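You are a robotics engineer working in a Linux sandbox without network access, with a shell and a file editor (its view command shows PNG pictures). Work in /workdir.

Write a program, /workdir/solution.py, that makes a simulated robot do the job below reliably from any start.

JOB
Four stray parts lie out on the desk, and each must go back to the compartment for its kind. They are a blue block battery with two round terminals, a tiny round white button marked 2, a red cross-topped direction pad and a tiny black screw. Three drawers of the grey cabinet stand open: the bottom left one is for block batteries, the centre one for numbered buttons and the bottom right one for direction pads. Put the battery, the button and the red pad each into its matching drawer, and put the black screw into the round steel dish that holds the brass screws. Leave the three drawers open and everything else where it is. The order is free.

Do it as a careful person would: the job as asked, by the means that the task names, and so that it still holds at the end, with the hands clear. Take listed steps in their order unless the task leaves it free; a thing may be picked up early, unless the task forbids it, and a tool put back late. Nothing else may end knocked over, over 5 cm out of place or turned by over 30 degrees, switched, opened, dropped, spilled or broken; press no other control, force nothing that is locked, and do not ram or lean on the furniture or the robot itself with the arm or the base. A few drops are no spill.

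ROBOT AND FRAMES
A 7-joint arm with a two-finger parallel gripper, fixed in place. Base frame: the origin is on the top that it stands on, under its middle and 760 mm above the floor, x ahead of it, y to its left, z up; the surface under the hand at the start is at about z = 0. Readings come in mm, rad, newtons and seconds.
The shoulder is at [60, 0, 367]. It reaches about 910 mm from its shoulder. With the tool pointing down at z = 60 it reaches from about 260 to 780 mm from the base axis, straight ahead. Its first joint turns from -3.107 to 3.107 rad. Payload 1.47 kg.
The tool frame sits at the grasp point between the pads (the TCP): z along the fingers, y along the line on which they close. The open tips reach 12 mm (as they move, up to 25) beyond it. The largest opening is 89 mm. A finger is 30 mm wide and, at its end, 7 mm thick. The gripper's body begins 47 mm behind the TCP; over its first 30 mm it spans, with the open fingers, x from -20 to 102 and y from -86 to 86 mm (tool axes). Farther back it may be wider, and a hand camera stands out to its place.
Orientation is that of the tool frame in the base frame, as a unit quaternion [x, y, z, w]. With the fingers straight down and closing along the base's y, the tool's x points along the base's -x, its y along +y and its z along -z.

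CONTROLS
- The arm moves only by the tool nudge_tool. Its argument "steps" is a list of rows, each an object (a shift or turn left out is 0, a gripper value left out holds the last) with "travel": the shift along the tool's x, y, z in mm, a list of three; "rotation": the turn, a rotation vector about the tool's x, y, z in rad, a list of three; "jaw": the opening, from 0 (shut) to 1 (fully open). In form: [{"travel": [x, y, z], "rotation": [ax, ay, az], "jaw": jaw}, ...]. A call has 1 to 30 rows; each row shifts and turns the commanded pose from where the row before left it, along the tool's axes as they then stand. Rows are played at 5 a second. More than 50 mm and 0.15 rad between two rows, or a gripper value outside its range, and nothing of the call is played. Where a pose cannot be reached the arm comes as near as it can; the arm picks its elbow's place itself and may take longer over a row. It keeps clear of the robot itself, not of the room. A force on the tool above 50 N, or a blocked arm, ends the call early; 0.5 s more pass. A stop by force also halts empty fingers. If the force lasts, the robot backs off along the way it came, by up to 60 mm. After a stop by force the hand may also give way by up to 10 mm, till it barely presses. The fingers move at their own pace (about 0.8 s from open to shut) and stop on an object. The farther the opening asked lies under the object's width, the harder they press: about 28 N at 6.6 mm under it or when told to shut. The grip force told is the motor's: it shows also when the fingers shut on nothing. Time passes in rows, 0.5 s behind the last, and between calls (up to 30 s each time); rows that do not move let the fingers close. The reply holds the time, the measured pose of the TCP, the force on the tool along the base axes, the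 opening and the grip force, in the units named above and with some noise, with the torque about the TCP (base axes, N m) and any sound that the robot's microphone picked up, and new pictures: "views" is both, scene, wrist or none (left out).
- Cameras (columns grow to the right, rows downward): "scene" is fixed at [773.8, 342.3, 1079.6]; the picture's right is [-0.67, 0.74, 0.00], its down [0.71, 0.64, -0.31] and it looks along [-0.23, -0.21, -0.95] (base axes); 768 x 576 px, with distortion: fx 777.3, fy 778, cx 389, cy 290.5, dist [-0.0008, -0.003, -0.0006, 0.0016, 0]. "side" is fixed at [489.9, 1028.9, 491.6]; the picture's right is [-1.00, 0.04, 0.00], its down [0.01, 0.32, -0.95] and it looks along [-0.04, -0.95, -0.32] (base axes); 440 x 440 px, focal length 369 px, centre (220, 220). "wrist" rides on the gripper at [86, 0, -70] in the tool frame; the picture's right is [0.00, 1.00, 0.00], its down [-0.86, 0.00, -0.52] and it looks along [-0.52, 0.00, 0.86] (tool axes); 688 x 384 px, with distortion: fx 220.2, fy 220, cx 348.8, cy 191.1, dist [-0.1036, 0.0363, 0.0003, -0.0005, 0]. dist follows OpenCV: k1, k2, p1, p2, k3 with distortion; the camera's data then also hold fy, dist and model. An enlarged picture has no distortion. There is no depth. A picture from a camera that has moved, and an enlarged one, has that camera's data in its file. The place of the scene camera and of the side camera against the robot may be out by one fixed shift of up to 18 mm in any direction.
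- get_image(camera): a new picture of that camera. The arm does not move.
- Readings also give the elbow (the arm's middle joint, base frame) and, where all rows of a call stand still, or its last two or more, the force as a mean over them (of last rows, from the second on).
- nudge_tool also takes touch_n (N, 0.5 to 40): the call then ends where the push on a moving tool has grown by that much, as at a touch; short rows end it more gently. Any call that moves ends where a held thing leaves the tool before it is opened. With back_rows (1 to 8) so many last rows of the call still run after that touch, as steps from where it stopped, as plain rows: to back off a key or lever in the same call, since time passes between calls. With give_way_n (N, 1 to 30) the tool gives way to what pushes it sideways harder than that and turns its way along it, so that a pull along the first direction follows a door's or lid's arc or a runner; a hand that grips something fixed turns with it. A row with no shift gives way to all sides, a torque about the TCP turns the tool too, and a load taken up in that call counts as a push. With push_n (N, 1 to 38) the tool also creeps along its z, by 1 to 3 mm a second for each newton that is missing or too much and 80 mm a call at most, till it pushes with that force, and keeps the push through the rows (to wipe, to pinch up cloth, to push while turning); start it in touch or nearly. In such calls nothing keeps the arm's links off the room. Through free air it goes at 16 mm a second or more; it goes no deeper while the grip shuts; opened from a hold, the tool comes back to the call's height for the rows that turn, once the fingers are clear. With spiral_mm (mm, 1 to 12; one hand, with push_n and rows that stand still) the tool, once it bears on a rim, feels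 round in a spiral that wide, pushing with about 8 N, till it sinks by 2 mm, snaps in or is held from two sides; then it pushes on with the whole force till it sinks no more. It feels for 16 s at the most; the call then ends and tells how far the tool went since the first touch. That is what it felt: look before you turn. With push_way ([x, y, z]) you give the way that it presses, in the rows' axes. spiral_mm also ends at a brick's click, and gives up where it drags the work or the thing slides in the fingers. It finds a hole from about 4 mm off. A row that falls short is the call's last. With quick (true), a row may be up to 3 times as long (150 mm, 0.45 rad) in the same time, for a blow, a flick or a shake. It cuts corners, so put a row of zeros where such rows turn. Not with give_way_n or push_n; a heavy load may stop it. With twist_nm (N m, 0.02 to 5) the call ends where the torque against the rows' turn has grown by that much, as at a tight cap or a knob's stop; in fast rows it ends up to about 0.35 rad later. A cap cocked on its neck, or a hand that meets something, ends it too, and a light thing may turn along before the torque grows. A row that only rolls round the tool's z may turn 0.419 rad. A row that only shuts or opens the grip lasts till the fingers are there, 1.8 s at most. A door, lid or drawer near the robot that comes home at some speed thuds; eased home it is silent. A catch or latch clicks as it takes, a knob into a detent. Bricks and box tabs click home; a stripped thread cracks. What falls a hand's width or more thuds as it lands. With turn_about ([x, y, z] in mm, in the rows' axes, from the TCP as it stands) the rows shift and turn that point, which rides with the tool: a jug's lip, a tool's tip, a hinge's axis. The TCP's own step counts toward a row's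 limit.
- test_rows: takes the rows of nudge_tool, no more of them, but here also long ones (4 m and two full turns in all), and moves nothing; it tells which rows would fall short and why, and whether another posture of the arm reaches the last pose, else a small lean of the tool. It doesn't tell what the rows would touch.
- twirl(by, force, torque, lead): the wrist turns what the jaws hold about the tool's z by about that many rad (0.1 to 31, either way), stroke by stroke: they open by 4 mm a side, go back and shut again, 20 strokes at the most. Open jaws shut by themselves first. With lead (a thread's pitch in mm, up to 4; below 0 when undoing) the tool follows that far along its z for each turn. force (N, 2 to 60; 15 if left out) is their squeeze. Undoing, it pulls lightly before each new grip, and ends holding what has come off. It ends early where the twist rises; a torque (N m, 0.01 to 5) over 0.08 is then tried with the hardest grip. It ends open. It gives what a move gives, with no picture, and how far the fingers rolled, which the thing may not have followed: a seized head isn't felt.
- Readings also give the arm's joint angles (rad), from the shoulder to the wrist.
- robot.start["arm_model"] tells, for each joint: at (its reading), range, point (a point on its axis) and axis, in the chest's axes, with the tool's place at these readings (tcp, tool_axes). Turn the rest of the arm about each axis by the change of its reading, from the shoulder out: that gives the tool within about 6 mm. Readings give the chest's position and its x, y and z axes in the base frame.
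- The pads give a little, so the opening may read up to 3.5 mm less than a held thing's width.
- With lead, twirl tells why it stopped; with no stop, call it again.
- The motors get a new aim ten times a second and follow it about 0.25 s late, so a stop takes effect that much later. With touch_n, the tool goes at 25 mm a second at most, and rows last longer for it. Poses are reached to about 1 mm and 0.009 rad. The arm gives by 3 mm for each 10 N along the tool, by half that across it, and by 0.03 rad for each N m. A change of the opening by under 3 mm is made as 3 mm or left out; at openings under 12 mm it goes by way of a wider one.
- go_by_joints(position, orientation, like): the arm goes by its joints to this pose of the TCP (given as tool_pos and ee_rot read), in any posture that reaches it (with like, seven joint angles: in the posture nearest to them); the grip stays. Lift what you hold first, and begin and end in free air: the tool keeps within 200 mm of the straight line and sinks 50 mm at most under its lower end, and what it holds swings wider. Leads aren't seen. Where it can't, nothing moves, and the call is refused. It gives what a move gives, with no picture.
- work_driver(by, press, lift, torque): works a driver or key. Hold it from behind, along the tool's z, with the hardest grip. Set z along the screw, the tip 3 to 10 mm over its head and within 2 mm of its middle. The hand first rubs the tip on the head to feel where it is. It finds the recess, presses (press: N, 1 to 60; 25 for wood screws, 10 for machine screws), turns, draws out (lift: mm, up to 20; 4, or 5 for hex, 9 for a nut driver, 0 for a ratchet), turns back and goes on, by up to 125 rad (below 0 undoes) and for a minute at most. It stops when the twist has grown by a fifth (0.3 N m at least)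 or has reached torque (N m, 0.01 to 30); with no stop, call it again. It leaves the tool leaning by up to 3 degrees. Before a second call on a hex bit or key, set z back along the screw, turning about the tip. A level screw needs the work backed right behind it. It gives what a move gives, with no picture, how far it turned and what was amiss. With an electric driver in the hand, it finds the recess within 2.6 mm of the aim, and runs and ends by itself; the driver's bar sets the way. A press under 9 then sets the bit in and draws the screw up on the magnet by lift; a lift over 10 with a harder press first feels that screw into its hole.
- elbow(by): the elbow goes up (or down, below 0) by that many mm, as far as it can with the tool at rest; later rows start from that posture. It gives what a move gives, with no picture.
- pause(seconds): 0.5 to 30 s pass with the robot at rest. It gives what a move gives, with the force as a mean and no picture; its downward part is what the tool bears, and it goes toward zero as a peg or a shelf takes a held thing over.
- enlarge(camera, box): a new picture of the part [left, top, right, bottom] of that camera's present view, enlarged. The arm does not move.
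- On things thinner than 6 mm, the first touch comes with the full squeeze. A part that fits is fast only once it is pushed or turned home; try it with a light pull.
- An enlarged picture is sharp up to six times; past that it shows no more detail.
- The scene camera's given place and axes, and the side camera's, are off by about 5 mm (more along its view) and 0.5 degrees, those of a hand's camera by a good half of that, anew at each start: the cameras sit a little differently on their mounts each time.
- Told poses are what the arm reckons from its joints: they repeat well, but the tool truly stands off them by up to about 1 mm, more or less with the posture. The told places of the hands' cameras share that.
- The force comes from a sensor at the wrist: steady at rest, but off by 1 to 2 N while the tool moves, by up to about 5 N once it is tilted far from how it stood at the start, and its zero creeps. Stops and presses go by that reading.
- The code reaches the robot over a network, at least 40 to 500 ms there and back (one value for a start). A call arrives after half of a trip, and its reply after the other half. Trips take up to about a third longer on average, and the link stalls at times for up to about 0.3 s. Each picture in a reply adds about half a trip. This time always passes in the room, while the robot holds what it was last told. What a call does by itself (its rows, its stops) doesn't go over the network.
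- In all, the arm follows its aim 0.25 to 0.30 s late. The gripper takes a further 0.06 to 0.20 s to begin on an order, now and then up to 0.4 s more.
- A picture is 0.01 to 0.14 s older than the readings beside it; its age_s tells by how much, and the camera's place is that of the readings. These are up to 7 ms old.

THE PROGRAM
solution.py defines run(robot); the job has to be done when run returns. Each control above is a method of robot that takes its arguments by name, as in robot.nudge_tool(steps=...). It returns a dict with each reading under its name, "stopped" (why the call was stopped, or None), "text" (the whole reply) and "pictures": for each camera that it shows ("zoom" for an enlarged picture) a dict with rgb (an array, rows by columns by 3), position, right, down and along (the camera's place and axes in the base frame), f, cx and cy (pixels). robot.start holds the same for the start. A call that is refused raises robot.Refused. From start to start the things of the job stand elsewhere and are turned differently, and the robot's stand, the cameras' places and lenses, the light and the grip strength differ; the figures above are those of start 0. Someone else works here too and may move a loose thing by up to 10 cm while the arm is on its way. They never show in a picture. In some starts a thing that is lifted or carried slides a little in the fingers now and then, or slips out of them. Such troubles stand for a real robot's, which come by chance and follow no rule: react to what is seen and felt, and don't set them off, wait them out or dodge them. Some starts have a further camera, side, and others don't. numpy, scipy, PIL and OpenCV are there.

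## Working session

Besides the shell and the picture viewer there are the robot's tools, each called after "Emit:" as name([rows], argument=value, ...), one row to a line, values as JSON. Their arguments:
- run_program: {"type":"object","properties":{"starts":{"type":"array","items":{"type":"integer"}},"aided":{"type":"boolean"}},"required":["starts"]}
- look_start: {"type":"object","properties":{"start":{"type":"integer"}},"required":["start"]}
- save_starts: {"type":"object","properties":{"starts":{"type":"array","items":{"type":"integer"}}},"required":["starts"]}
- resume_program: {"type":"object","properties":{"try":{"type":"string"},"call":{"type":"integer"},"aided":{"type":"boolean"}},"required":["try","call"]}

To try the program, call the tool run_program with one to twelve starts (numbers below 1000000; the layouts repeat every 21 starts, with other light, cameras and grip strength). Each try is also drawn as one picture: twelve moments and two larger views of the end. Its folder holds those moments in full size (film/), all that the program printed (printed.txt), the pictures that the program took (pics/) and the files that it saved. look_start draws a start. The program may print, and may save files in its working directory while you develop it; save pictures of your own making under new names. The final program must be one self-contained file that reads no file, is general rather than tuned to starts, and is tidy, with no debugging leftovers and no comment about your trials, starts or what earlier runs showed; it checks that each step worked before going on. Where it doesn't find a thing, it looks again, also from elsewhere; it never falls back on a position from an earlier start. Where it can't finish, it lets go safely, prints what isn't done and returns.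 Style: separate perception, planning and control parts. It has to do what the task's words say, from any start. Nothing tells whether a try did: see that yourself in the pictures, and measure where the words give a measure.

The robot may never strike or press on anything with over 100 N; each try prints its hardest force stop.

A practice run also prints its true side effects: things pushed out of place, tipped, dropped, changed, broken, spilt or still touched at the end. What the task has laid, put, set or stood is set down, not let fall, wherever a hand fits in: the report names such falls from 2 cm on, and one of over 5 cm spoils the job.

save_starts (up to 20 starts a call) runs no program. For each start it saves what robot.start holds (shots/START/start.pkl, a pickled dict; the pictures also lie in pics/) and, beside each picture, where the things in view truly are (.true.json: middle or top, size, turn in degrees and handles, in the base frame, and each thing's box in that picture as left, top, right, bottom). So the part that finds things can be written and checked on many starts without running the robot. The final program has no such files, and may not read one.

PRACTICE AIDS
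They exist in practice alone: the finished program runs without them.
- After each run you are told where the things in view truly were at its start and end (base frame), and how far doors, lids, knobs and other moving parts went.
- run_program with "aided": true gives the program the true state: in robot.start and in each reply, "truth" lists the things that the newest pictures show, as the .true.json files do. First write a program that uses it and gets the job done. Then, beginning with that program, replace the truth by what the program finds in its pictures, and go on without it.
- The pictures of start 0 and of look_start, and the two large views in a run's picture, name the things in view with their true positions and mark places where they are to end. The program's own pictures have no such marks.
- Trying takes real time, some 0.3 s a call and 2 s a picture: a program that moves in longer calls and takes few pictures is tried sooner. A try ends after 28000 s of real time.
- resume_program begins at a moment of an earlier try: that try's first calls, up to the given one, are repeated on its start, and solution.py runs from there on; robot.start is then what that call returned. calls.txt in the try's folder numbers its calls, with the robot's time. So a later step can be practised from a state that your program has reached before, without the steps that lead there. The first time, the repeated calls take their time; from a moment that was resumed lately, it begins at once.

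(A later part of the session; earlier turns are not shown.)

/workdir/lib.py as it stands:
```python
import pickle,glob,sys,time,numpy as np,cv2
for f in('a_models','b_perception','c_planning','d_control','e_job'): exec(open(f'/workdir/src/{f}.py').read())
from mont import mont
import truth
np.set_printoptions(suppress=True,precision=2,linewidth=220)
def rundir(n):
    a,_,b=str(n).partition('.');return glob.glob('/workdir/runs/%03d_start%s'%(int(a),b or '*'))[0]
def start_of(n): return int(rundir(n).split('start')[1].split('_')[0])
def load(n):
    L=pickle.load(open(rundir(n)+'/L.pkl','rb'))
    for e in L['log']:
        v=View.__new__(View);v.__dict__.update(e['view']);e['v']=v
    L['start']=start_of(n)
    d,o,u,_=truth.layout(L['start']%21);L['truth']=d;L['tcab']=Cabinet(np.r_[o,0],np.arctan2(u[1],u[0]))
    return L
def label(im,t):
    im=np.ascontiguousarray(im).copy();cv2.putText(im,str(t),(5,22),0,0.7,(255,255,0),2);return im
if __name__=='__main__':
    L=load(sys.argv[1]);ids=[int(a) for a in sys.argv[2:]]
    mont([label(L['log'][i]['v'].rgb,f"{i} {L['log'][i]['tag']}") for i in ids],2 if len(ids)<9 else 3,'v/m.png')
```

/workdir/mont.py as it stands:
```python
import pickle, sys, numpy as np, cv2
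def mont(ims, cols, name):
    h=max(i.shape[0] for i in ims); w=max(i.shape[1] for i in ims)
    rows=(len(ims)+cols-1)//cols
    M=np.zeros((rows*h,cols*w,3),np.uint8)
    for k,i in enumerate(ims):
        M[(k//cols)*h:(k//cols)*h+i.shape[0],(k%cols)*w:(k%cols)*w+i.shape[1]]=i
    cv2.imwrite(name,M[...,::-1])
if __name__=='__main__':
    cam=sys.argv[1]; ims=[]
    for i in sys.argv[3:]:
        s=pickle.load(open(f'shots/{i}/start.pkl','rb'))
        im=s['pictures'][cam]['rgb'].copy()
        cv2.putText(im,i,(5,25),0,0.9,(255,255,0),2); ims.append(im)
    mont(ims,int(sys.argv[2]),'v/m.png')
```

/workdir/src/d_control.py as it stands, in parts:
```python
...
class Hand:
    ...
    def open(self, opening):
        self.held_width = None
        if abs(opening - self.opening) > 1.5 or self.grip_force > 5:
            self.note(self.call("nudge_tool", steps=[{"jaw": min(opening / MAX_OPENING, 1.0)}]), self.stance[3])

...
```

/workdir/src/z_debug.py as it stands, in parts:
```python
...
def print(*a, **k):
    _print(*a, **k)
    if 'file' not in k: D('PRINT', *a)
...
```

```bash
cd /workdir && sed -n 330,600p src/b_perception.py; cat src/z_debug.py; cat t25.py t23.py
```

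```text
def blobs(mask, smallest, largest):
    """Connected regions of a mask within a range of pixel counts, as (pixels, mask of the region)."""
    count, labels, stats, _ = cv2.connectedComponentsWithStats(mask.astype(np.uint8))
    for label in range(1, count):
        if smallest <= stats[label, cv2.CC_STAT_AREA] <= largest:
            region = labels == label
            yield np.argwhere(region)[:, ::-1], region


def likeness(measured, low, high):
    """1 within a range, falling off outside of it."""
    return float(np.exp(-(np.log(max(measured, 1e-3) / np.clip(measured, low, high)) / 0.25) ** 2))


def surroundings(view, region, scale):
    """The pixels from 3 to 7 mm around a region."""
    return morph(region, cv2.MORPH_DILATE, 7 / scale) & ~morph(region, cv2.MORPH_DILATE, 3 / scale) & ~view.hand_mask()


def measure_small_part(view, kind, pixels, region, logs, is_wood):
    """A button, pad or screw; the quality tells how well size and shade fit, and whether it lies free."""
    size = PART_SIZE[kind]
    spots = view.on_level(pixels, size[2] / 2)
    centre, scale = spots.mean(0), float(view.mm_per_pixel(spots.mean(0)))
    variances, directions = np.linalg.eigh(np.cov(spots[:, :2].T) + np.eye(2) * scale ** 2 / 12)
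    width, length = np.sqrt(16 * variances)
    widths, lengths = {"button": ((9, 14), (9, 19)), "pad": ((19, 28), (22, 33)),
                       "screw": ((2.2, 4.5 + scale), (6.5 - 2 * scale, 10 + scale))}[kind]
    ring = surroundings(view, region, scale)
    quality = likeness(width, *widths) * likeness(length, *lengths) * ring.any()
    if quality > 0.1:
        quality *= np.interp(is_wood[ring].mean(), (0.4, 0.9) if kind == "button" else (0.15, 0.6), (0, 1))
        if kind == "button":
            quality *= np.interp(abs(np.percentile(logs[region] @ (1, 0, -1), 30)), (0.15, 0.3), (1, 0))
        elif kind == "screw":
            dark, middle, bright = np.percentile(logs[ring].mean(-1), (10, 50, 90))
            blackness = (middle - np.percentile(logs[region].mean(-1), 15)) / np.interp(scale, (0.3, 1.0), (1.6, 0.7))
            quality *= np.interp(blackness, (0.55, 1.0), (0, 1)) * np.interp(bright - dark, (0.15, 0.5), (1, 0.65))
    return Part(kind, centre, np.arctan2(directions[1, 1], directions[0, 1]), size, float(quality))


def measure_battery(view, pixels, region, logs, cabinet):
    """Fit the block, standing or lying, to a blue region; the quality is how well the outlines agree.

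    Faces seen at a slant may mirror their surroundings, so it counts for little if they are not blue.
    """
    spot = view.on_level(pixels.mean(0), 22.0)
    scale = float(view.mm_per_pixel(spot))
    step = max(int(0.5 / scale), 1)
    low = np.maximum(pixels.min(0) - int(25 / scale), 0)
    high = np.minimum(pixels.max(0) + int(25 / scale), view.size)
    rows, columns = np.mgrid[low[1]:high[1]:step, low[0]:high[0]:step]
    in_front = view.position + view.rays(np.stack([columns, rows], axis=-1)) * (scale * view.focal[0] - 25)
    visible = region[rows, columns] | view.sees(in_front, cabinet)

    def filled(outline):
        hull = cv2.convexHull(((outline - low) / step * 16).astype(np.int32))
        return (cv2.fillConvexPoly(np.zeros(rows.shape, np.uint8), hull, 1, shift=4) > 0) & visible

    def block(values, size):
        return Part("battery", np.r_[values[:2], size[2] / 2], values[2] / 15, size)

    def mismatch(values, size):
        part = block(values, size)
        corners, facing = view.project(part.corners()), unit(view.position - part.centre) @ yaw_matrix(part.yaw)
        whole, plain = filled(corners), filled(corners[(CORNER_SIGNS * facing > 0.4).any(1)])
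        return ((blob & ~whole).sum() + 0.25 * (whole & ~blob).sum() + 0.75 * (plain & ~blob).sum()) / blob.sum()

    blob, fits = filled(pixels), []
    length, width, height = PART_SIZE["battery"]
    rests = {(length, width, height): 0.0, (height, length, width): 0.06, (height, width, length): 0.08}
    for size, doubt in rests.items():
        x, y, _ = view.on_level(np.argwhere(blob).mean(0)[::-1] * step + low, size[2] / 2)
        starts = sorted((np.array([x, y, 15 * yaw]) for yaw in np.arange(0, np.pi, np.pi / 12)),
                        key=lambda values: mismatch(values, size))
        for start in starts[:3]:
            options = {"initial_simplex": start + 2.5 * np.eye(4, 3), "xatol": 0.2, "fatol": 0.003}
            fit = minimize(mismatch, start, (size,), method="Nelder-Mead", options=options)
            fits.append((fit.fun + doubt, block(fit.x, size)))
    error, part = min(fits, key=lambda fit: fit[0])
    blue_share = is_blue(logs[rows, columns][blob]).mean()
    blue_around = ((logs[..., 2] - logs[..., 0])[surroundings(view, region, scale)] > 0.45).mean()
    part.quality = float(np.interp(error, (0.12, 0.45), (1, 0)) * np.interp(blue_share, (0.5, 0.64), (0, 1))
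                         * np.interp(blue_around, (0.25, 0.5), (1, 0)))
    return part


def find_parts(view, kind, white, cabinet, near=None):
    """Things on the desk that may be a part of this kind, the likeliest first."""
    aim = view.on_level(view.size / 2, 0.0) if near is None else near
    scale = float(view.mm_per_pixel(aim))
    smallest, largest = {"battery": (200, 3000), "button": (35, 330), "pad": (200, 1000), "screw": (4, 70)}[kind]
    logs = view.logs(max(0.7, 0.5 / scale), white, 3) if kind == "battery" else view.logs(max(0.6, 0.25 / scale), white)
    is_wood, parts = wood_mask(view, white), []
    for pixels, region in blobs(part_mask(view, logs, kind, scale), smallest / scale ** 2, largest / scale ** 2):
        spot = view.on_level(pixels.mean(0), PART_SIZE[kind][2] / 2)
        cut_off = (pixels.min(0) < 1).any() or (pixels.max(0) > view.size - 2).any()
        if cut_off or np.linalg.norm(spot[:2]) > 1000 or not view.sees(spot, cabinet):
            continue
        if kind == "battery":
            parts.append(measure_battery(view, pixels, region, logs, cabinet))
        else:
            parts.append(measure_small_part(view, kind, pixels, region, logs, is_wood))
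    return sorted((part for part in parts if part.quality > 0.25), key=lambda part: -part.quality)


def find_dishes(view, cabinet, near, half_width):
    """Places around `near` where edges run in a circle of the dish's size, as (quality, centre of the rim)."""
    raster = Raster(near, half_width, max(half_width / 250, 1.0))
    grid = raster.points(DISH_RIM)
    seen = view.sees(grid, cabinet) & ~sight_blocked(view.position, grid, STAND + np.array([[-2.0], [2.0]]))
    seen = morph(seen, cv2.MORPH_ERODE, 2).astype(np.float32)
    light = view.sample(view.logs(0.6 * raster.cell / max(view.mm_per_pixel(near), 0.2)).mean(-1), grid)
    along_y, along_x = np.gradient(light, raster.cell)
    strength, direction = seen * np.tanh(np.hypot(along_x, along_y) / 0.04), np.arctan2(along_y, along_x)
    y, x = raster.cell * np.mgrid[-55:56, -55:56]
    ring = np.exp(-((np.hypot(x, y) - DISH_RADIUS + 1.5) / 3.0) ** 2)
    radial = sum(cv2.filter2D(strength * wave(2 * direction), -1, ring * wave(2 * np.arctan2(y, x)))
                 for wave in (np.cos, np.sin))
    score = radial / np.maximum(cv2.filter2D(seen, -1, ring), 0.65 * ring.sum())
    peaks = (score > 0.42) & (score == cv2.dilate(score, disc(25 / raster.cell)))
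    return sorted(zip(score[peaks], grid[peaks]), key=lambda sighting: -sighting[0])


def brass_area(view, white, rim_centre):
    """How many square mm of a dish's floor have the colour of brass."""
    grid = Raster(rim_centre, 28.0, 0.5).points(DISH_FLOOR)
    warmth, hue = (view.sample(image, grid) for image in warmth_and_hue(view, white))
    return ((warmth > np.median(warmth) + 0.25) & (hue < 0.1)).sum() * 0.25


def floor_things(view, raster, height, usable):
    """Mask of what lies on a plain floor: whatever differs from its surroundings in light or colour."""
    logs = view.sample(view.logs(1.0), raster.points(height), border=3.0)
    _, nearest = cv2.distanceTransformWithLabels((~usable).astype(np.uint8), cv2.DIST_L2, 3,
                                                 labelType=cv2.DIST_LABEL_PIXEL)
    filled = logs[usable][nearest - 1] if usable.any() else logs
    contrast = filled - local_background(filled, 45 / raster.cell)
    tint = np.diff(filled, axis=-1)
    coloured = np.linalg.norm(tint - np.median(tint[usable], axis=0), axis=-1) > 0.25
    things = ((np.abs(contrast.mean(-1)) > 0.2) | coloured) & usable
    return morph(morph(things, cv2.MORPH_CLOSE, 2 / raster.cell), cv2.MORPH_OPEN, 1 / raster.cell)


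class Clutter:
    """Loose things, given as (top height, footprint mask) and kept as distances from the footprints."""

    def __init__(self, raster, layers):
        self.raster, self.layers = raster, []
        for top, mask in layers:
            outside, inside = (cv2.distanceTransform(side.astype(np.uint8), cv2.DIST_L2, 3) for side in (~mask, mask))
            self.layers.append((top, (np.clip(outside - inside, -200, 200) - 0.5) * raster.cell))

    def gap(self, points):
        cells = self.raster.index(points)
        return np.min([np.maximum(distance[cells], points[..., 2] - top) for top, distance in self.layers], axis=0)


class DeskMap:
    """The room that things on the desk may fill: whatever a picture shows bare desk through is empty."""
    LEVELS = (2.0, 14.0, 28.0, 50.0, 80.0, 100.0)

    def __init__(self, cabinet, white):
        self.raster, self.white = Raster(cabinet.to_base([260, 180, 0]), 640, 3.0), white
        x, y, _ = np.moveaxis(cabinet.to_local(self.raster.points(0.0)), -1, 0)
        at_cabinet = (x < DRAWER_FRONT + HANDLE_DEPTH + 4) & (np.abs(y) < CABINET_HALF + 4)
        self.filled = [~at_cabinet for _ in self.LEVELS[1:]]

    def add(self, view):
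        bare = morph(wood_mask(view, self.white) & ~view.hand_mask(), cv2.MORPH_OPEN, 2).astype(np.float32)
        for height, filled in zip(self.LEVELS, self.filled):
            filled &= view.sample(bare, self.raster.points(height)) < 0.9

    def forget(self, part):
        """Clear the room of a part that has been taken away."""
        distance = np.linalg.norm(self.raster.points(0.0)[..., :2] - part.centre[:2], axis=-1)
        for filled in self.filled:
            filled &= distance > part.radius + 3

    def clutter(self, parts=(), without=()):
        """The map as obstacles, with known parts added and with discs, as (centre, radius), left out."""
        grid, layers = self.raster.points(0.0), []

        def around(centre, radius):
            return np.linalg.norm(grid[..., :2] - centre[:2], axis=-1) < radius

        support = ~np.any([np.zeros(grid.shape[:2], bool)] + [around(*spot) for spot in without], axis=0)
        for top, filled in zip(self.LEVELS[1:], self.filled):
            layers.append((top, morph(filled & support, cv2.MORPH_OPEN, 1)))
            support = morph(layers[-1][1], cv2.MORPH_DILATE, 1)
        layers += [(part.size[2] + 4, around(part.centre, part.radius + 1)) for part in parts]
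        return Clutter(self.raster, layers)


@dataclass
class Snapshot:
    """The floor of a drawer or of the dish as it looked from `stance`, in a picture framing `frame`."""
    stance: np.ndarray
    frame: np.ndarray
    floor: np.ndarray
    picture: np.ndarray


@dataclass
class Place:
    """A level floor to set a part down on, within `half` of its centre, and what already lies there."""
    name: str
    centre: np.ndarray
    yaw: float
    half: np.ndarray
    contents: Clutter
    snapshot: Snapshot = None
    drawer: tuple = None

    def spot(self, local):
        return np.c_[local, np.zeros(len(local))] @ yaw_matrix(self.yaw).T + self.centre


def drawer_place(view, cabinet, kind, stance, frame):
    """What lies in a drawer is taken to be as tall as the kind of part that it is for."""
    drawer = DRAWER_OF[kind]
    low, high = cabinet.inside(drawer)
    centre, half = cabinet.to_base(np.r_[(low + high)[:2] / 2, low[2]]), (high - low)[:2] / 2
    raster = Raster(centre, 150, 0.75)
    grid = raster.points(centre[2])
    floor = (np.abs((grid - centre) @ cabinet.axes)[..., :2] < half - 4).all(-1)
    floor[floor] = view.sees(grid[floor], cabinet, drawer)
    floor = morph(floor, cv2.MORPH_ERODE, 3)
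    things = floor_things(view, raster, centre[2], floor)
    contents = Clutter(raster, [(centre[2] + PART_SIZE[kind][2] + (4 if kind == "battery" else 0), things)])
    snapshot = Snapshot(stance, frame, floor, view.sample(view.logs(1.0), grid))
    return Place("drawer", centre, cabinet.yaw, half - 10, contents, snapshot, drawer)


def dish_place(view, rim_centre, stance, frame):
    centre = np.r_[rim_centre[:2], DISH_FLOOR]
    raster = Raster(centre, 120, 0.5)
    grid = raster.points(DISH_FLOOR)
    radius = np.linalg.norm(grid - centre, axis=-1)
    screws = floor_things(view, raster, DISH_FLOOR, radius < DISH_FLOOR_RADIUS - 2)
    wall = (radius > DISH_FLOOR_RADIUS) & (radius < DISH_RADIUS + 1)
    contents = Clutter(raster, [(DISH_FLOOR + 3, screws), (DISH_RIM, wall)])
    snapshot = Snapshot(stance, frame, radius < DISH_FLOOR_RADIUS + 4, view.sample(view.logs(1.0), grid))
    return Place("dish", centre, 0.0, np.full(2, 18.0), contents, snapshot)


def open_place(clutter, cabinet):
    """A bare stretch of the desk before the cabinet."""
    local = np.array(list(product(range(190, 281, 10), range(-120, 161, 10), [0.0])))
    spots = cabinet.to_base(local)
    elbow_room = np.minimum(clutter.gap(spots), 70.0) - 0.1 * np.linalg.norm(local - [210, 0, 0], axis=1)
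    return Place("desk", spots[elbow_room.argmax()], cabinet.yaw, np.full(2, 10.0), clutter)


def newcomer_area(place, view):
    """Area of the largest patch of a place's floor that looks unlike anything near it did before."""
    raster, before, floor = place.contents.raster, place.snapshot.picture, place.snapshot.floor
    now, near = view.sample(view.logs(1.0), raster.points(place.centre[2])), disc(1.0 / raster.cell)
    now = now - np.median((now - before)[floor], axis=0)
    change = np.maximum(now - cv2.dilate(before, near), cv2.erode(before, near) - now).max(-1)
    changed = morph((change > 0.12) & floor, cv2.MORPH_CLOSE, 1.5 / raster.cell)
    return max((len(pixels) for pixels, _ in blobs(changed, 1, np.inf)), default=0) * raster.cell ** 2


# ---------------- debug harness
import pickle, time, sys, traceback
np.set_printoptions(suppress=True, precision=1, linewidth=220)
LOG = []; TRUE = []
def D(*a):
    with open('log.txt', 'a') as f: print(*a, file=f)
_look = Hand.look
def look(self, points=None):
    v = _look(self, points)
    names = [f.name for f in traceback.extract_stack()[-6:-1] if f.name not in ('look', 'look_at', 'w', 'run', '_run', 'front_view')]
    LOG.append(dict(tag=names[-1], view=dict(v.__dict__), stance=self.stance.copy(), cab=JOB.cabinet and (JOB.cabinet.origin, JOB.cabinet.yaw, JOB.cabinet.pushed_in)))
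    D('LOOK', len(LOG) - 1, names[-1], 'f %.0f' % v.focal[0], 'eye', (JOB.cabinet.to_local(v.position) if JOB.cabinet else v.position).round(), np.degrees(self.stance[3:]).round())
    return v
Hand.look = look
def short(r):
    if isinstance(r, Part): return 'Part(%s %s yaw %.0f h %.0f q %.2f)' % (r.kind, r.centre[:2], np.degrees(r.yaw) % 180, r.size[2], r.quality)
    if isinstance(r, Cabinet): return 'Cab(%s %.2f)' % (r.origin[:2], np.degrees(r.yaw))
    if isinstance(r, Release): return 'Rel(w %.0f gtilt %.0f gcost %.0f at %s %s fall %.0f sink %.0f cost %.0f)' % (r.grasp.width, np.degrees(r.grasp.stance[5]), r.grasp.cost, JOB.cabinet.to_local(r.grasp.load.posed(r.stance)[0]).round(), np.degrees(r.stance[3:] - [JOB.cabinet.yaw, 0, 0]).round(), r.fall, r.sink, r.cost)
    if isinstance(r, Route): return 'Route(%s)' % [JOB.cabinet.to_local(s[:3]).round().astype(int).tolist() for s in r.stances]
    if isinstance(r, Place): return 'Place(%s)' % r.centre
    if isinstance(r, (list, tuple)): return '[' + ', '.join(short(x) for x in r[:4]) + ']'
    if isinstance(r, float): return '%.2f' % r
    return str(r)[:80]
def wrapit(owner, name, skip_empty=False):
    f = owner[name] if isinstance(owner, dict) else getattr(owner, name)
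    def w(*a, **k):
        t = time.process_time(); r = f(*a, **k)
        if not (skip_empty and not r): D('  ', name, short(r), '%.1fs' % (time.process_time() - t))
        return r
    if isinstance(owner, dict): owner[name] = w
    else: setattr(owner, name, w)
for n in ('guess_cabinet', 'fit_cabinet', 'measure_mount_error', 'measure_push', 'brass_area', 'newcomer_area', 'measure_white'): wrapit(globals(), n)
for n in ('find_parts', 'find_dishes'): wrapit(globals(), n, True)
for n in ('plan_transfer', 'still_there', 'straighten'): wrapit(Job, n)
class Spy:
    def __init__(s, r): s.r = r; s.start = r.start; s.Refused = r.Refused
    def __getattr__(s, n):
        def call(**k):
            try: r = getattr(s.r, n)(**k)
            except s.Refused as e: D('    REFUSED', n, e); raise
            for t in r.get('truth') or []: TRUE.append((len(LOG), t))
            s.n = s.__dict__.get('n', 0) + 1
            if n == 'test_rows':
                if r.get('would fall short'): D('    test_rows', len(k['steps']), str(r['would fall short'])[:300])
            elif n != 'enlarge':
                D('    #%d' % s.n, n[:5], len(k.get('steps', [])), k.get('touch_n', ''), (JOB.cabinet.to_local(r['tool_pos']) if JOB.cabinet else np.array(r['tool_pos'])), 'w', r['width'], 'F', np.array(r['force']), 'q', np.array(r['joint angles']), (r['stopped'] or '')[:90], r.get('sound') or '')
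            return r
        return call
_run = run
_init = Job.__init__
def init(self, robot):
    global JOB
    JOB = self; _init(self, robot)
Job.__init__ = init
_print = print
def print(*a, **k):
    _print(*a, **k)
    if 'file' not in k: D('PRINT', *a)
def run(robot):
    try: _run(Spy(robot))
    except Exception: _print(traceback.format_exc()[-1500:])
    finally:
        pickle.dump(dict(log=LOG, true=TRUE, white=JOB.white, mount=JOB.hand.mount_error, cab=JOB.cabinet and (JOB.cabinet.origin, JOB.cabinet.yaw), desk=JOB.desk and JOB.desk.filled), open('L.pkl', 'wb'))
        _print('cpu %.0f' % time.process_time())
exec(open('lib.py').read().split("if __name__")[0])
ims=[]
for r in ('11','12.11','12.12','12.13','12.14'):
    L=load(r);t=np.array(L['truth']['screw dish']['centre'],float);k=0
    for i,e in enumerate(L['log']):
        if e['tag'] in('inspect_dish','dish_in_place') and k<3:
            k+=1;v=e['v'];row=[]
            for h,rs in((24.,(49.5,)),(14.5,(40,))):
                R=Raster(t,60,0.5);im=v.sample(v.rgb,R.points(h)).copy()
                for q in rs:
                    for a in np.arange(0,6.28,0.2): cv2.circle(im,(int(120+2*q*np.cos(a)),int(120+2*q*np.sin(a))),1,(255,0,0),-1)
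                row.append(im)
            ims.append(label(np.hstack(row),f'{r} {i}'))
mont(ims[:9],3,'v/m.png')
import sys
src=''.join(open(f'/workdir/src/{f}.py').read() for f in('a_models','b_perception','c_planning'))
import pickle,numpy as np,truth,time
def setup(G,n,kind,push=0.):
    d,o,u,_=truth.layout(n);c=G['Cabinet'](np.r_[o,0],np.arctan2(u[1],u[0]),push)
    arm=G['ArmModel'](pickle.load(open('shots/13/start.pkl','rb')))
    dr=G['DRAWER_OF'][kind];low,high=c.inside(dr);centre=c.to_base(np.r_[(low+high)[:2]/2,low[2]]);half=(high-low)[:2]/2
    R=G['Raster'](centre,150,0.75);g=c.to_local(R.points(0))
    if kind=='battery': m=(abs(g[...,0]-38)<15)&(abs(g[...,1]+139)<11);top=49
    elif kind=='pad': m=np.hypot(g[...,0]-40,g[...,1]-94)<14;top=8
    else: m=np.any([np.hypot(g[...,0]-x,g[...,1]-y)<7 for x,y in((40,-22),(0,22),(0,-22))],0);top=10
    place=G['Place']('drawer',centre,c.yaw,half-10,G['Clutter'](R,[(low[2]+top,m)]),None,dr)
    size=G['PART_SIZE'][kind]
    part=G['Part'](kind,c.to_base([280,0,size[2]/2]),c.yaw+0.3,size)
    return G['Room'](arm,c),place,part
def test(name,subs,kind='battery',push=0.,layouts=(11,0,4,1,2,13,12)):
    s=src
    for a,b in subs:
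        assert a in s,a
        s=s.replace(a,b)
    G={};exec(s,G);print(name)
    for n in layouts:
        room,place,part=setup(G,n,kind,push);c=room.cabinet;t=time.time()
        gs=G['plan_grasps'](room,part,np.zeros(6));rs=G['plan_releases'](room,place,gs)
        if not rs: print('  ',n,'none');continue
        r=rs[0];rm=G['replace'](room,hollow=place.drawer,clutter=(place.contents,));mid=c.to_local(r.grasp.load.posed(r.stance)[0])
        print('  ',n,'w%.0f gt%.0f'%(r.grasp.width,np.degrees(r.grasp.stance[5])),mid.round(),np.degrees(r.stance[3:]-[c.yaw,0,0]).round(),'fall %.0f sink %.0f cost %.0f'%(r.fall,r.sink,r.cost),rm.gaps(r.stance[None],r.grasp.release_opening,r.grasp.load)[0].round(1),'%.1fs'%(time.time()-t))
if __name__=='__main__':
    test('base',[])
    B=("TIP_HEIGHT[part.kind], 19.0)","TIP_HEIGHT[part.kind], 12.0)");Ln=("lean = 0.07 if","lean = 0.6 if")
    test('bite12',[B]);test('bite12+lean',[B,Ln]);test('push',[],push=100.,layouts=(11,0,4,1))
```

```bash
cd /workdir && cat truth.py lib.py lg.sh t24.py; ls; ls shots | head -50; ls runs 2>/dev/null | tail -30
```

```text
import pickle, json, numpy as np, glob
def things(i):
    out=[]
    for f in glob.glob(f'shots/{i}/pics/*.true.json'):
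        out+=json.load(open(f))['things']
    return out
def layout(L):
    th=[]
    for i in (L,L+21,L+42):
        th+=things(i)
    d={}
    for t in th:
        p=t.get('centre',t.get('top'))
        if t['name']=='block battery' and p[2]>30: continue
        if t['name']=='face button' and p[2]>30: continue
        d.setdefault(t['name'],t)
    for n,off in (('middle middle',0),('bottom left',116),('bottom right',-116)):
        t=d.get(n+' spares cabinet drawer inside')
        if t:
            a=np.radians(t['yaw']-90); u=np.array([np.cos(a),np.sin(a)]); v=np.array([u[1],-u[0]])
            o=np.array(t['top'][:2])-off*v
            return d,o,u,v
    return d,None,None,None
if __name__=='__main__':
    for L in range(21):
        d,o,u,v=layout(L)
        if o is None: print(L,None); continue
        f=lambda p: (int((np.array(p[:2])-o)@u),int((np.array(p[:2])-o)@v))
        print(L,'o',o.round(),'u',u.round(2),'base',f([0,0]),*[(n[-6:],f(d[n]['centre']),int(d[n]['yaw']-np.degrees(np.arctan2(u[1],u[0])))%180) for n in ('block battery','face button','red direction pad','screw dish') if n in d])
    al={}
    for L in range(21):
        d,o,u,v=layout(L)
        if o is None: continue
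        for n,t in d.items():
            p=t.get('centre',t.get('top'))
            al.setdefault(n,[]).append((int((np.array(p[:2])-o)@u),int((np.array(p[:2])-o)@v),p[2],t.get('size')))
    for n,l in al.items():
        a=np.array([x[:2] for x in l]); print(n,len(l),a.min(0),a.max(0),l[0][2],l[0][3])
import pickle,glob,sys,time,numpy as np,cv2
for f in('a_models','b_perception','c_planning','d_control','e_job'): exec(open(f'/workdir/src/{f}.py').read())
from mont import mont
import truth
np.set_printoptions(suppress=True,precision=2,linewidth=220)
def rundir(n):
    a,_,b=str(n).partition('.');return glob.glob('/workdir/runs/%03d_start%s'%(int(a),b or '*'))[0]
def start_of(n): return int(rundir(n).split('start')[1].split('_')[0])
def load(n):
    L=pickle.load(open(rundir(n)+'/L.pkl','rb'))
    for e in L['log']:
        v=View.__new__(View);v.__dict__.update(e['view']);e['v']=v
    L['start']=start_of(n)
    d,o,u,_=truth.layout(L['start']%21);L['truth']=d;L['tcab']=Cabinet(np.r_[o,0],np.arctan2(u[1],u[0]))
    return L
def label(im,t):
    im=np.ascontiguousarray(im).copy();cv2.putText(im,str(t),(5,22),0,0.7,(255,255,0),2);return im
if __name__=='__main__':
    L=load(sys.argv[1]);ids=[int(a) for a in sys.argv[2:]]
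    mont([label(L['log'][i]['v'].rgb,f"{i} {L['log'][i]['tag']}") for i in ids],2 if len(ids)<9 else 3,'v/m.png')
#!/bin/bash
# lg.sh RUN [grep -v pattern]
d=$(python3 -c "
import glob,sys
a,_,b='$1'.partition('.');print(glob.glob('/workdir/runs/%03d_start%s'%(int(a),b or '*'))[0])")
grep -v "${2:-^$}" $d/log.txt | sed -e 's/  */ /g; s/\[ /[/g' | cut -c1-${3:-220}
exec(open('t23.py').read().split("if __name__")[0])
exec(src)
np.set_printoptions(suppress=True,precision=1,linewidth=200)
def study(n,push,maxroll,right=0):
    room,_,_=setup(globals(),n,'battery',push);c=room.cabinet
    if right:
        f=c.front;c.front=lambda d:f(d)-(right if d==(1,0) else 0)
    b=truth.layout(n)[0]['block battery'];part=Part('battery',np.r_[b['centre'][:2],22.5],np.radians(b['yaw']),PART_SIZE['battery'])
    blk=np.array([[-0.5],[0.5]])[None]*part.size+[[0,0,0],[0,0,3.5]];Y=yaw_matrix(part.yaw)
    best=[]
    for opening in (28,34,40,46):
        hb=hand_boxes(opening)
        def st(v):
            s=np.c_[np.zeros((len(v),3)),v[:,:3]];p=np.c_[v[:,3],v[:,4],fingertip(22)-v[:,5]]
            s[:,:3]=np.c_[np.tile(part.centre[:2],(len(v),1)),v[:,6]]-(attitude(s)@p[...,None])[...,0];return s
        def gaps(v):
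            s=st(v);h=shifted(s,-65*attitude(s)[...,2]);g=room.least_gaps(h,s,opening,count=4)
            pg=np.min([box_gap((q[:,:3]-part.centre)@Y,Y.T@attitude(q),hb[:4],blk) for q in (s,0.8*s+0.2*h)],0)
            return np.c_[g[:,0],pg,g[:,1],g[:,3]]
        def cost(v):
            g=gaps(v);return -np.minimum(g[:,0],g[:,1])+shortfall(g[:,2:],(3,15)).sum(1)+2*abs(v[:,1])
        v,cs=evolve(cost,[c.yaw-np.pi,-maxroll,-1.4,-9,-10,7,25],[c.yaw+np.pi,maxroll,1.4,9,10,22,38],2500,12,20)
        best.append((cs[0],opening,v[0],gaps(v[:1])[0]))
    cs,o,v,g=min(best,key=lambda x:x[0])
    print(n,'push',push,'right',right,'open',o,'ang',np.degrees(v[:3]-[c.yaw,0,0]).round(),v[3:],'gaps',g)
for n,p,r,rt in((13,0,.01,0),(14,0,.01,0),(14,0,.4,0),(13,110,.01,0),(14,110,.01,0),(18,115,.01,0),(18,115,.4,0),(18,115,.8,0),(18,0,.4,110),(18,110,.01,110)): study(n,p,r,rt)
base.py
build.sh
collect.py
expl.py
expl2.py
lg.sh
lib.py
meas.py
meas2.py
mont.py
mount0.npy
mounts.pkl
pics
runs
shots
solution.py
src
start0
summ.py
t1.py
t10.py
t11.py
t12.py
t13.py
t14.py
t15.py
t16.py
t17.py
t18.py
t19.py
t2.py
t20.py
t21.py
t22.py
t23.py
t24.py
t25.py
t3.py
t4.py
t5.py
t6.py
t7.py
t8.py
t9.py
truth.py
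v
0
1
10
11
12
13
14
15
16
17
18
19
2
20
21
22
23
24
25
26
27
28
29
3
30
31
32
33
34
35
36
37
38
39
4
5
6
7
8
9
003_start0
004_start0
005_start0
006_start0
007_start0
008_start2
009_start0
009_start11
009_start12
009_start17
009_start18
009_start4
010_start11
011_start2
012_start11
012_start12
012_start13
012_start14
013_start13
014_start12
015_start12
016_start12
017_start12
```

```bash
cd /workdir && python3 truth.py; ./lg.sh 12.13 '^    #' 200 | head -120
```

```text
0 o [782. 116.] u [-0.71  0.71] base (470, -634) ('attery', (349, 49), 56) ('button', (251, -212), 106) ('on pad', (118, -151), 19) ('w dish', (430, -328), 170)
1 o [747.  80.] u [-0.71  0.71] base (471, -584) ('attery', (337, 142), 92) ('button', (323, -130), 99) ('on pad', (193, -171), 54) ('w dish', (449, -339), 22)
2 o [712. 116.] u [-0.71  0.71] base (421, -585) ('attery', (255, -32), 78) ('button', (318, -150), 75) ('on pad', (222, -125), 17) ('w dish', (285, -268), 47)
3 o [712. 116.] u [-0.71  0.71] base (421, -585) ('attery', (337, 52), 79) ('button', (266, -45), 105) ('on pad', (210, -219), 176) ('w dish', (436, -333), 92)
4 o [747. 151.] u [-0.71  0.71] base (421, -634) ('attery', (210, 159), 159) ('button', (288, -86), 86) ('on pad', (131, -156), 1) ('w dish', (482, -352), 70)
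5 o [782. 116.] u [-0.71  0.71] base (470, -634) ('attery', (222, 86), 165) ('button', (205, -40), 18) ('on pad', (144, -118), 15) ('w dish', (453, -257), 26)
6 o [782. 116.] u [-0.71  0.71] base (470, -634) ('attery', (263, -38), 96) ('button', (333, -119), 18) ('on pad', (195, -168), 85) ('w dish', (289, -220), 12)
7 o [712. 116.] u [-0.71  0.71] base (421, -585) ('attery', (183, 131), 26) ('button', (278, -190), 104) ('on pad', (189, -115), 135) ('w dish', (400, -293), 144)
8 o [747.  80.] u [-0.71  0.71] base (471, -584) ('attery', (292, 52), 36) ('button', (321, -108), 34) ('on pad', (210, -148), 174) ('w dish', (287, -242), 176)
9 o [747.  80.] u [-0.71  0.71] base (471, -584) ('attery', (296, 37), 31) ('button', (322, -90), 59) ('on pad', (186, -147), 0) ('w dish', (280, -280), 88)
10 o [712. 116.] u [-0.71  0.71] base (421, -585) ('attery', (202, 96), 27) ('button', (335, -85), 44) ('on pad', (205, -165), 50) ('w dish', (419, -183), 84)
11 o [ 151. -747.] u [0.71 0.71] base (421, -634) ('attery', (266, -193), 145) ('button', (249, -156), 164) ('on pad', (223, -240), 31) ('w dish', (478, -430), 89)
12 o [471. 285.] u [-1. -0.] base (471, -284) ('attery', (330, 166), 115) ('button', (232, -167), 62) ('on pad', (178, -117), 39) ('w dish', (410, -534), 91)
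13 o [712.  45.] u [-0.71  0.71] base (471, -535) ('attery', (52, -14), 46) ('button', (232, -65), 35) ('on pad', (198, -200), 53) ('w dish', (302, -278), 42)
14 o [747.  80.] u [-0.71  0.71] base (471, -584) ('attery', (79, -33), 58) ('button', (318, -198), 71) ('on pad', (212, -145), 27) ('w dish', (444, -361), 117)
15 o [747.  80.] u [-0.71  0.71] base (471, -584) ('attery', (316, -131), 147) ('button', (357, -135), 146) ('on pad', (184, -146), 156) ('w dish', (299, -334), 172)
16 o [472. 285.] u [-1. -0.] base (472, -284) ('attery', (213, 170), 55) ('button', (269, -180), 22) ('on pad', (218, -169), 170) ('w dish', (358, -517), 165)
17 o [ 585. -472.] u [0. 1.] base (471, -585) ('attery', (299, 135), 175) ('button', (278, -57), 83) ('on pad', (201, -249), 27) ('w dish', (352, -373), 20)
18 o [712.  45.] u [-0.71  0.71] base (471, -535) ('attery', (-3, -36), 151) ('button', (232, -68), 1) ('on pad', (189, -166), 84) ('w dish', (404, -207), 169)
19 o [712.  45.] u [-0.71  0.71] base (471, -535) ('attery', (321, 77), 156) ('button', (348, -171), 88) ('on pad', (176, -164), 123) ('w dish', (349, -287), 113)
20 o [747. 151.] u [-0.71  0.71] base (421, -634) ('attery', (333, -53), 136) ('button', (270, -231), 129) ('on pad', (210, -178), 88) ('w dish', (364, -379), 53)
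block battery 21 [  -3 -193] [349 170] 24.0 [26.0, 18.0, 48.0]
bottom left spares cabinet drawer inside 19 [  0 115] [  0 116] 12.0 [102.0, 145.0]
face button 21 [ 205 -231] [357 -40] 5.0 [12.0, 12.0, 10.0]
middle middle spares cabinet drawer inside 19 [0 0] [0 0] 89.0 [102.0, 145.0]
red direction pad 21 [ 118 -249] [ 223 -115] 4.0 [25.0, 25.0, 8.0]
bottom right spares cabinet drawer inside 20 [   0 -116] [   0 -115] 12.0 [102.0, 145.0]
screw dish 21 [ 280 -534] [ 482 -183] 12.0 [100.0, 98.0, 24.0]
repair card 10 [491  -4] [491  -4] 0.0 [127.0, 76.0, 0.0]
rubber stamp 5 [491 154] [492 155] 39.0 [62.0, 32.0, 78.0]
open ink pad 5 [391 134] [391 135] 6.0 [85.0, 60.0, 11.0]
isopropyl alcohol spray trigger 13 [-103 -428] [-102 -427] 180.0 None
blue spare shell 9 [-106 -245] [-104 -244] 620.0 [164.0, 103.0, 19.0]
left trigger 5 [  79 -570] [  81 -569] 40.0 None
opened game controller 4 [ 130 -606] [ 130 -605] 32.0 [147.0, 80.0, 25.0]
right trigger 2 [ 107 -661] [ 108 -661] 40.0 None
pad tester plug 6 [-217 -505] [-216 -504] 140.0 [36.0, 40.0, 43.0]
controller rear shell 5 [  37 -497] [  38 -496] 12.0 [164.0, 103.0, 19.0]
silver-faced rumble motor 3 [ 160 -566] [ 160 -566] 12.0 [24.0, 24.0, 20.0]
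isopropyl alcohol spray 6 [-133 -427] [-133 -427] 112.0 [99.0, 52.0, 225.0]
white cell pack 9 [ 149 -233] [ 150 -232] 5.0 [54.0, 24.0, 10.0]
blue cell pack 6 [ 108 -229] [ 108 -228] 5.0 [54.0, 24.0, 10.0]
black cell pack 6 [  66 -225] [  66 -224] 5.0 [54.0, 24.0, 10.0]
blue pry tool 7 [ 129 -464] [ 130 -464] 4.0 [150.0, 7.0, 3.0]
top right spares cabinet drawer 8 [-118 -116] [-118 -115] 184.0 None
soda crystals tub 8 [-106 -455] [-106 -454] 664.0 [110.0, 110.0, 107.0]
charge key 8 [ -24 -351] [ -24 -350] 27.0 None
cell charger plug 3 [-216 -315] [-216 -315] 140.0 [36.0, 40.0, 43.0]
store key 3 [ -51 -351] [ -50 -350] 27.0 None
cell charger 2 [ -53 -315] [ -53 -315] 29.0 [120.0, 100.0, 58.0]
black spare shell 5 [-106  -55] [-104  -54] 620.0 [164.0, 103.0, 19.0]
middle middle spares cabinet drawer 4 [1 0] [2 0] 107.0 None
left bumper button 1 [  81 -580] [  81 -580] 23.0 None
red battery lead 1 [ 158 -622] [ 158 -622] 34.0 None
wireless mouse box 3 [-106 -665] [-106 -664] 705.0 [160.0, 55.0, 190.0]
pad tester switch 1 [ -89 -509] [ -89 -509] 31.0 None
lid 2 [-106 -455] [-106 -454] 716.0 [118.0, 118.0, 10.0]
top middle spares cabinet drawer 3 [-119    0] [-118    0] 184.0 None
top left spares cabinet drawer 2 [-119  115] [-118  115] 184.0 None
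middle left spares cabinet drawer 2 [-119  115] [-118  115] 107.0 None
bottom left spares cabinet drawer 1 [  0 116] [  0 116] 30.0 None
middle right spares cabinet drawer 2 [-118 -116] [-118 -115] 107.0 None
 guess_cabinet [Cab([722. 20.] 135.00), 7.5550995] 0.4s
LOOK 0 find_cabinet f 205 eye [344. -34. 325.] [205. 0. -32.]
 guess_cabinet [Cab([710. 45.] 135.00), 4.186558] 0.5s
LOOK 1 find_cabinet f 363 eye [344. -34. 325.] [205. 0. -32.]
 guess_cabinet [Cab([712. 45.] 135.00), 4.626254] 0.1s
 fit_cabinet [Cab([713.7 47.4] 135.02), 0.82] 0.1s
 measure_white [1.1 1. 0.9] 0.0s
LOOK 2 look_over f 425 eye [392. -73. 380.] [301. 0. 18.]
LOOK 3 look_at_fingers f 520 eye [392. -73. 380.] [301. 0. 18.]
 measure_mount_error [[1.2 -0.1 -0.6], 0.99] 0.2s
 find_parts [Part(button [297.6 374.8] yaw 86 h 10 q 0.27)] 0.0s
LOOK 4 look_over f 440 eye [180. -69. 379.] [304. -0. 17.]
 find_parts [Part(battery [659.2 67.8] yaw 86 h 45 q 0.59)] 0.1s
 find_parts [Part(button [497.2 165.2] yaw 109 h 10 q 1.00)] 0.0s
 find_parts [Part(screw [691.1 94.8] yaw 41 h 4 q 0.37), Part(screw [713.9 158.1] yaw 66 h 4 q 0.29)] 0.1s
LOOK 5 look_over f 468 eye [167. 166. 381.] [309. -0. 15.]
 find_parts [Part(button [498.4 165.6] yaw 73 h 10 q 1.00)] 0.0s
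 find_parts [Part(pad [428.2 46.8] yaw 144 h 8 q 1.00)] 0.0s
 find_parts [Part(screw [392.2 -88. ] yaw 4 h 4 q 1.00), Part(screw [308.6 52.4] yaw 141 h 4 q 0.56), Part(screw [507.4 165.9] yaw 134 h 4 q 0.43)] 0.1s
 find_dishes [[0.59, [302.3 68.9 24. ]]] 0.4s
LOOK 6 look_over f 363 eye [168. 412. 379.] [254. -12. 22.]
 find_parts [Part(screw [394. -89.1] yaw 6 h 4 q 1.00), Part(screw [556.5 -142.5] yaw 143 h 4 q 0.41), Part(screw [455.6 -218.8] yaw 56 h 4 q 0.33)] 0.2s
 find_dishes [[0.58, [301.8 66.6 24. ]], [0.46, [228. -261. 24.]]] 0.4s
LOOK 7 look_over f 414 eye [376. 312. 411.] [284. 1. 38.]
 find_parts [Part(pad [428.3 47.7] yaw 173 h 8 q 1.00)] 0.0s
 find_parts [Part(screw [391.5 -86.9] yaw 178 h 4 q 1.00), Part(screw [299.4 54.1] yaw 82 h 4 q 0.74), Part(screw [318.5 51.7] yaw 146 h 4 q 0.32), Part(screw [289.8 78.1] yaw 104 h 4 q 0.32)] 0.1s
 find_dishes [[0.69, [302.8 67.3 24. ]]] 0.4s
LOOK 8 look_over f 392 eye [384. 169. 382.] [290. -0. 20.]
 find_parts [Part(button [498.5 166.1] yaw 173 h 10 q 1.00)] 0.0s
 find_parts [Part(screw [314.4 47.7] yaw 141 h 4 q 1.00), Part(screw [300.8 75.2] yaw 1 h 4 q 0.64), Part(screw [297.5 53.1] yaw 129 h 4 q 0.40), Part(screw [509.5 165.5] yaw 172 h 4 q 0.29)] 0.1s
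 find_dishes [[0.69, [303.3 66. 24. ]]] 0.4s
LOOK 9 survey f 456 eye [301. 3. 177.] [501. -1. -27.]
 find_parts [Part(battery [666.4 68.7] yaw 174 h 45 q 1.00)] 0.1s
 find_dishes [[0.45, [618.9 28.7 24. ]]] 0.4s
 fit_cabinet [Cab([711.6 45.6] 134.96), 0.77] 0.3s
LOOK 10 examine_drawer f 371 eye [32. -115. 261.] [293. 6. 11.]
 fit_cabinet [Cab([711.1 45.7] 134.93), 0.77] 0.5s
LOOK 11 inspect f 475 eye [231. 8. 151.] [436. -1. -17.]
 find_parts [Part(battery [663.8 71. ] yaw 170 h 45 q 1.00)] 0.3s
 plan_transfer [Rel(w 18 gtilt 70 gcost 59 at [-7. -127. 57.] [-181. 3. 67.] fall 21 sink 4 cost 75), Route([[175, 96, 108], [194, -8, 99], [120, 4, 71]]), Route([[60, 14, 49], [180, 14, 64], [180, 14
LOOK 12 still_there f 568 eye [158. -3. 179.] [305. -0. 70.]
 find_parts [Part(battery [663.1 75.7] yaw 171 h 45 q 1.00)] 0.2s
 still_there [-0.7 4.7 0. ] 0.3s
PRINT battery: the fingers closed to 31.6 mm instead of 18 mm
 straighten None 0.7s
LOOK 13 examine_drawer f 402 eye [29. -118. 266.] [-53. 1. 9.]
 fit_cabinet [Cab([711. 46.] 134.90), 0.73] 0.6s
LOOK 14 inspect f 474 eye [235. 6. 152.] [76. -1. -16.]
 find_parts [Part(battery [663.8 70.7] yaw 170 h 45 q 1.00)] 0.2s
 plan_transfer [Rel(w 18 gtilt 75 gcost 57 at [29. -104. 64.] [-191. 1. 72.] fall 29 sink 4 cost 81), Route([[179, 94, 108], [177, 4, 156], [177, 4, 76], [122, 4, 64]]), Route([[60, 14, 47], [136, 1, 
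LOOK 15 still_there f 569 eye [168. -3. 167.] [-55. 1. 75.]
 find_parts [Part(battery [662.7 74.8] yaw 177 h 45 q 1.00)] 0.2s
 still_there [-1.1 4.1 0. ] 0.3s
PRINT battery: the fingers closed to 31.6 mm instead of 18 mm
 straighten None 0.6s
LOOK 16 examine_drawer f 398 eye [28. -119. 264.] [-53. 0. 9.]
 fit_cabinet [Cab([710.7 46.2] 134.89), 0.77] 0.6s
LOOK 17 inspect f 472 eye [236. 6. 152.] [76. -1. -16.]
 find_parts [Part(battery [664. 69.4] yaw 171 h 45 q 1.00)] 0.2s
 plan_transfer [Rel(w 18 gtilt 65 gcost 72 at [-5. -125. 51.] [-184. 2. 61.] fall 15 sink 4 cost 82), Route([[180, 94, 108], [236, 6, 105], [236, 6, 93], [116, 6, 78]]), Route([[57, 15, 51], [177, 15,
LOOK 18 still_there f 561 eye [143. 2. 187.] [-54. -0. 65.]
 find_parts [Part(battery [664.9 73.3] yaw 171 h 45 q 1.00)] 0.2s
 still_there [0.8 3.8 0. ] 0.3s
PRINT battery: the fingers closed to 31.6 mm instead of 18 mm
 straighten None 0.7s
LOOK 19 examine_drawer f 402 eye [31. -117. 265.] [-54. 0. 10.]
 fit_cabinet [Cab([710.5 46.3] 134.88), 0.77] 0.5s
LOOK 20 inspect f 536 eye [241. 5. 162.] [76. 0. -4.]
 find_parts [Part(battery [664.5 70.5] yaw 170 h 45 q 1.00)] 0.3s
 plan_transfer [Rel(w 18 gtilt 70 gcost 62 at [-8. -126. 55.] [-183. 4. 67.] fall 20 sink 4 cost 77), Route([[192, 84, 98], [193, -10, 99], [118, 3, 71]]), Route([[58, 14, 49], [178, 14, 64], [178, 14
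LOOK 21 still_there f 568 eye [156. -2. 178.] [-55. 0. 70.]
 find_parts [Part(battery [664. 74.2] yaw 172 h 45 q 1.00)] 0.2s
 still_there [-0.5 3.7 0. ] 0.3s
PRINT battery: the arm did not get where it was sent (None)
 test_rows 1 row 1 (row 1: the arm is stretched; short by 135.0 mm and 0.838 rad; another posture of the arm reaches the last pose)
 test_rows 2 row 2 (row 2: the arm is stretched; short by 126.0 mm and 0.803 rad; another posture of the arm reaches the last pose)
 test_rows 2 row 1, 2 (row 1: the arm is stretched; short by 95.0 mm and 0.454 rad; another posture of the arm reaches the last pose)
 test_rows 2 row 1, 2 (row 1: the arm is stretched; short by 58.0 mm and 0.332 rad; another posture of the arm reaches the last pose)
 test_rows 3 row 2, 3 (row 2: the arm is stretched; short by 54.0 mm and 0.314 rad; another posture of the arm reaches the last pose)
 test_rows 2 row 1, 2 (row 1: the arm is stretched; short by 105.0 mm and 0.471 rad; another posture of the arm reaches the last pose)
 test_rows 2 row 1, 2 (row 1: the arm is stretched; short by 48.0 mm and 0.244 rad; another posture of the arm reaches the last pose)
 test_rows 2 row 1, 2 (row 1: the arm is stretched; short by 103.0 mm and 0.419 rad; another posture of the arm reaches the last pose)
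 test_rows 3 row 2, 3 (row 2: the arm is stretched; short by 36.0 mm and 0.192 rad; another posture of the arm reaches the last pose)
 test_rows 2 row 1, 2 (row 1: the arm is stretched; short by 7.0 mm and 0.035 rad; another posture of the arm reaches the last pose)
 test_rows 3 row 3 (row 3: the arm is stretched; short by 77.0 mm and 0.506 rad; another posture of the arm reaches the last pose)
 test_rows 2 row 1, 2 (row 1: the arm is stretched; short by 62.0 mm and 0.297 rad; another posture of the arm reaches the last pose)
 test_rows 3 row 2, 3 (row 2: the arm is stretched; short by 16.0 mm and 0.157 rad; another posture of the arm reaches the last pose)
 test_rows 3 row 2, 3 (row 2: the arm is stretched; short by 17.0 mm and 0.157 rad; another posture of the arm reaches the last pose)
 test_rows 3 row 3 (row 3: the arm is stretched; short by 57.0 mm and 0.0 rad; another posture of the arm reaches the last pose)
 straighten None 0.6s
LOOK 22 examine_drawer f 399 eye [28. -119. 266.] [-53. 1. 9.]
 fit_cabinet [Cab([710. 45.9] 134.65), 0.81] 0.4s
LOOK 23 inspect f 481 eye [236. 6. 152.] [76. -1. -16.]
 find_parts [Part(battery [664.7 70.4] yaw 171 h 45 q 1.00)] 0.2s
 plan_transfer [Rel(w 18 gtilt 70 gcost 60 at [1. -126. 56.] [-181. 2. 66.] fall 20 sink 4 cost 75), Route([[180, 94, 108], [193, -8, 99], [118, 4, 71]]), Route([[58, 14, 49], [178, 14, 64], [178, 14,
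LOOK 24 still_there f 566 eye [156. -2. 178.] [-54. 0. 70.]
 find_parts [Part(battery [663.8 74.5] yaw 172 h 45 q 1.00)] 0.2s
 still_there [-0.9 4.1 0. ] 0.3s
PRINT battery: the arm did not get where it was sent (None)
 test_rows 1 row 1 (row 1: the arm is stretched; short by 138.0 mm and 0.82 rad; another posture of the arm reaches the last pose)
 test_rows 2 row 2 (row 2: the arm is stretched; short by 126.0 mm and 0.768 rad; another posture of the arm reaches the last pose)
 test_rows 2 row 1, 2 (row 1: the arm is stretched; short by 93.0 mm and 0.419 rad; another posture of the arm reaches the last pose)
 test_rows 1 row 1 (row 1: the arm is stretched; short by 153.0 mm and 0.803 rad; another posture of the arm reaches the last pose)
 test_rows 2 row 1, 2 (row 1: the arm is stretched; short by 103.0 mm and 0.401 rad; another posture of the arm reaches the last pose)
 test_rows 2 row 2 (row 2: the arm is stretched; short by 144.0 mm and 0.768 rad; another posture of the arm reaches the last pose)
 test_rows 2 row 1, 2 (row 1: the arm is stretched; short by 34.0 mm and 0.209 rad; another posture of the arm reaches the last pose)
 test_rows 3 row 2, 3 (row 2: the arm is stretched; short by 33.0 mm and 0.209 rad; another posture of the arm reaches the last pose)
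 test_rows 2 row 1, 2 (row 1: the arm is stretched; short by 87.0 mm and 0.401 rad; another posture of the arm reaches the last pose)
 test_rows 2 row 2 (row 2: the arm is stretched; short by 93.0 mm and 0.559 rad; another posture of the arm reaches the last pose)
 test_rows 3 row 3 (row 3: the arm is stretched; short by 90.0 mm and 0.559 rad; another posture of the arm reaches the last pose)
 test_rows 2 row 1, 2 (row 1: the arm is stretched; short by 71.0 mm and 0.332 rad; another posture of the arm reaches the last pose)
 test_rows 2 row 1, 2 (row 1: the arm is stretched; short by 87.0 mm and 0.454 rad; another posture of the arm reaches the last pose)
 test_rows 2 row 1, 2 (row 1: the arm is stretched; short by 119.0 mm and 0.471 rad; another posture of the arm reaches the last pose)
 test_rows 3 row 2, 3 (row 2: the arm is stretched; short by 77.0 mm and 0.401 rad; another posture of the arm reaches the last pose)
 straighten None 0.6s
LOOK 25 examine_drawer f 402 eye [35. -118. 269.] [-57. -1. 10.]
 fit_cabinet [Cab([713.4 46.4] 135.96), 0.85] 0.4s
LOOK 26 inspect f 489 eye [236. 3. 155.] [75. -1. -9.]
 find_parts [Part(battery [664.5 70.6] yaw 170 h 45 q 1.00)] 0.2s
 plan_transfer [Rel(w 18 gtilt 70 gcost 58 at [-8. -125. 57.] [-182. 3. 67.] fall 22 sink 3 cost 75), Route([[187, 89, 100], [194, -11, 99], [121, 3, 71]]), Route([[61, 15, 49], [181, 15, 64], [181, 1
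```

```bash
cd /workdir && grep -h -B2 -A1 REFUSED runs/*/log.txt | cut -c1-420 | head -30; grep -il refus runs/*/printed.txt; grep -hi refus runs/*/printed.txt | cut -c1-400 | head; python3 -c "
import pickle,numpy as np
np.set_printoptions(suppress=True,precision=3)
m=pickle.load(open('shots/0/start.pkl','rb'))['arm_model']
for k,v in m.items(): print(k,np.array(v))"
```

```text
runs/015_start12/printed.txt
runs/016_start12/printed.txt
Refused: it found no way there; nothing moved
    raise Trouble(f"the robot refused {control}: {refusal}") from refusal
<run_path>.Trouble: the robot refused go_by_joints: it found no way there; nothing moved
Refused: it found no way there; nothing moved
    raise Trouble(f"the robot refused {control}: {refusal}") from refusal
<run_path>.Trouble: the robot refused go_by_joints: it found no way there; nothing moved
at [ 0.771  0.058  0.127  1.833 -0.008  1.251 -2.239]
range [[-3.054  3.054]
 [-2.025  2.059]
 [-3.054  3.054]
 [-0.052  3.159]
 [-3.054  3.054]
 [-1.658  3.107]
 [-3.054  3.054]]
point [[ 60.    0.    0. ]
 [ 60.    0.    0. ]
 [ 72.1  11.8 292.5]
 [104.8  52.7 289.6]
 [322.5 326.1 255.8]
 [322.5 326.1 255.8]
 [369.9 385.7 158.9]]
axis [[ 0.     0.     1.   ]
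 [-0.697  0.717  0.   ]
 [ 0.041  0.04   0.998]
 [-0.782  0.624  0.007]
 [ 0.59   0.744 -0.314]
 [-0.783  0.622 -0.   ]
 [ 0.001  0.001 -1.   ]]
slides [False False False False False False False]
tcp [370.  385.9   9.1]
tool_axes [[-1.     0.003 -0.001]
 [ 0.003  1.     0.001]
 [ 0.001  0.001 -1.   ]]
```

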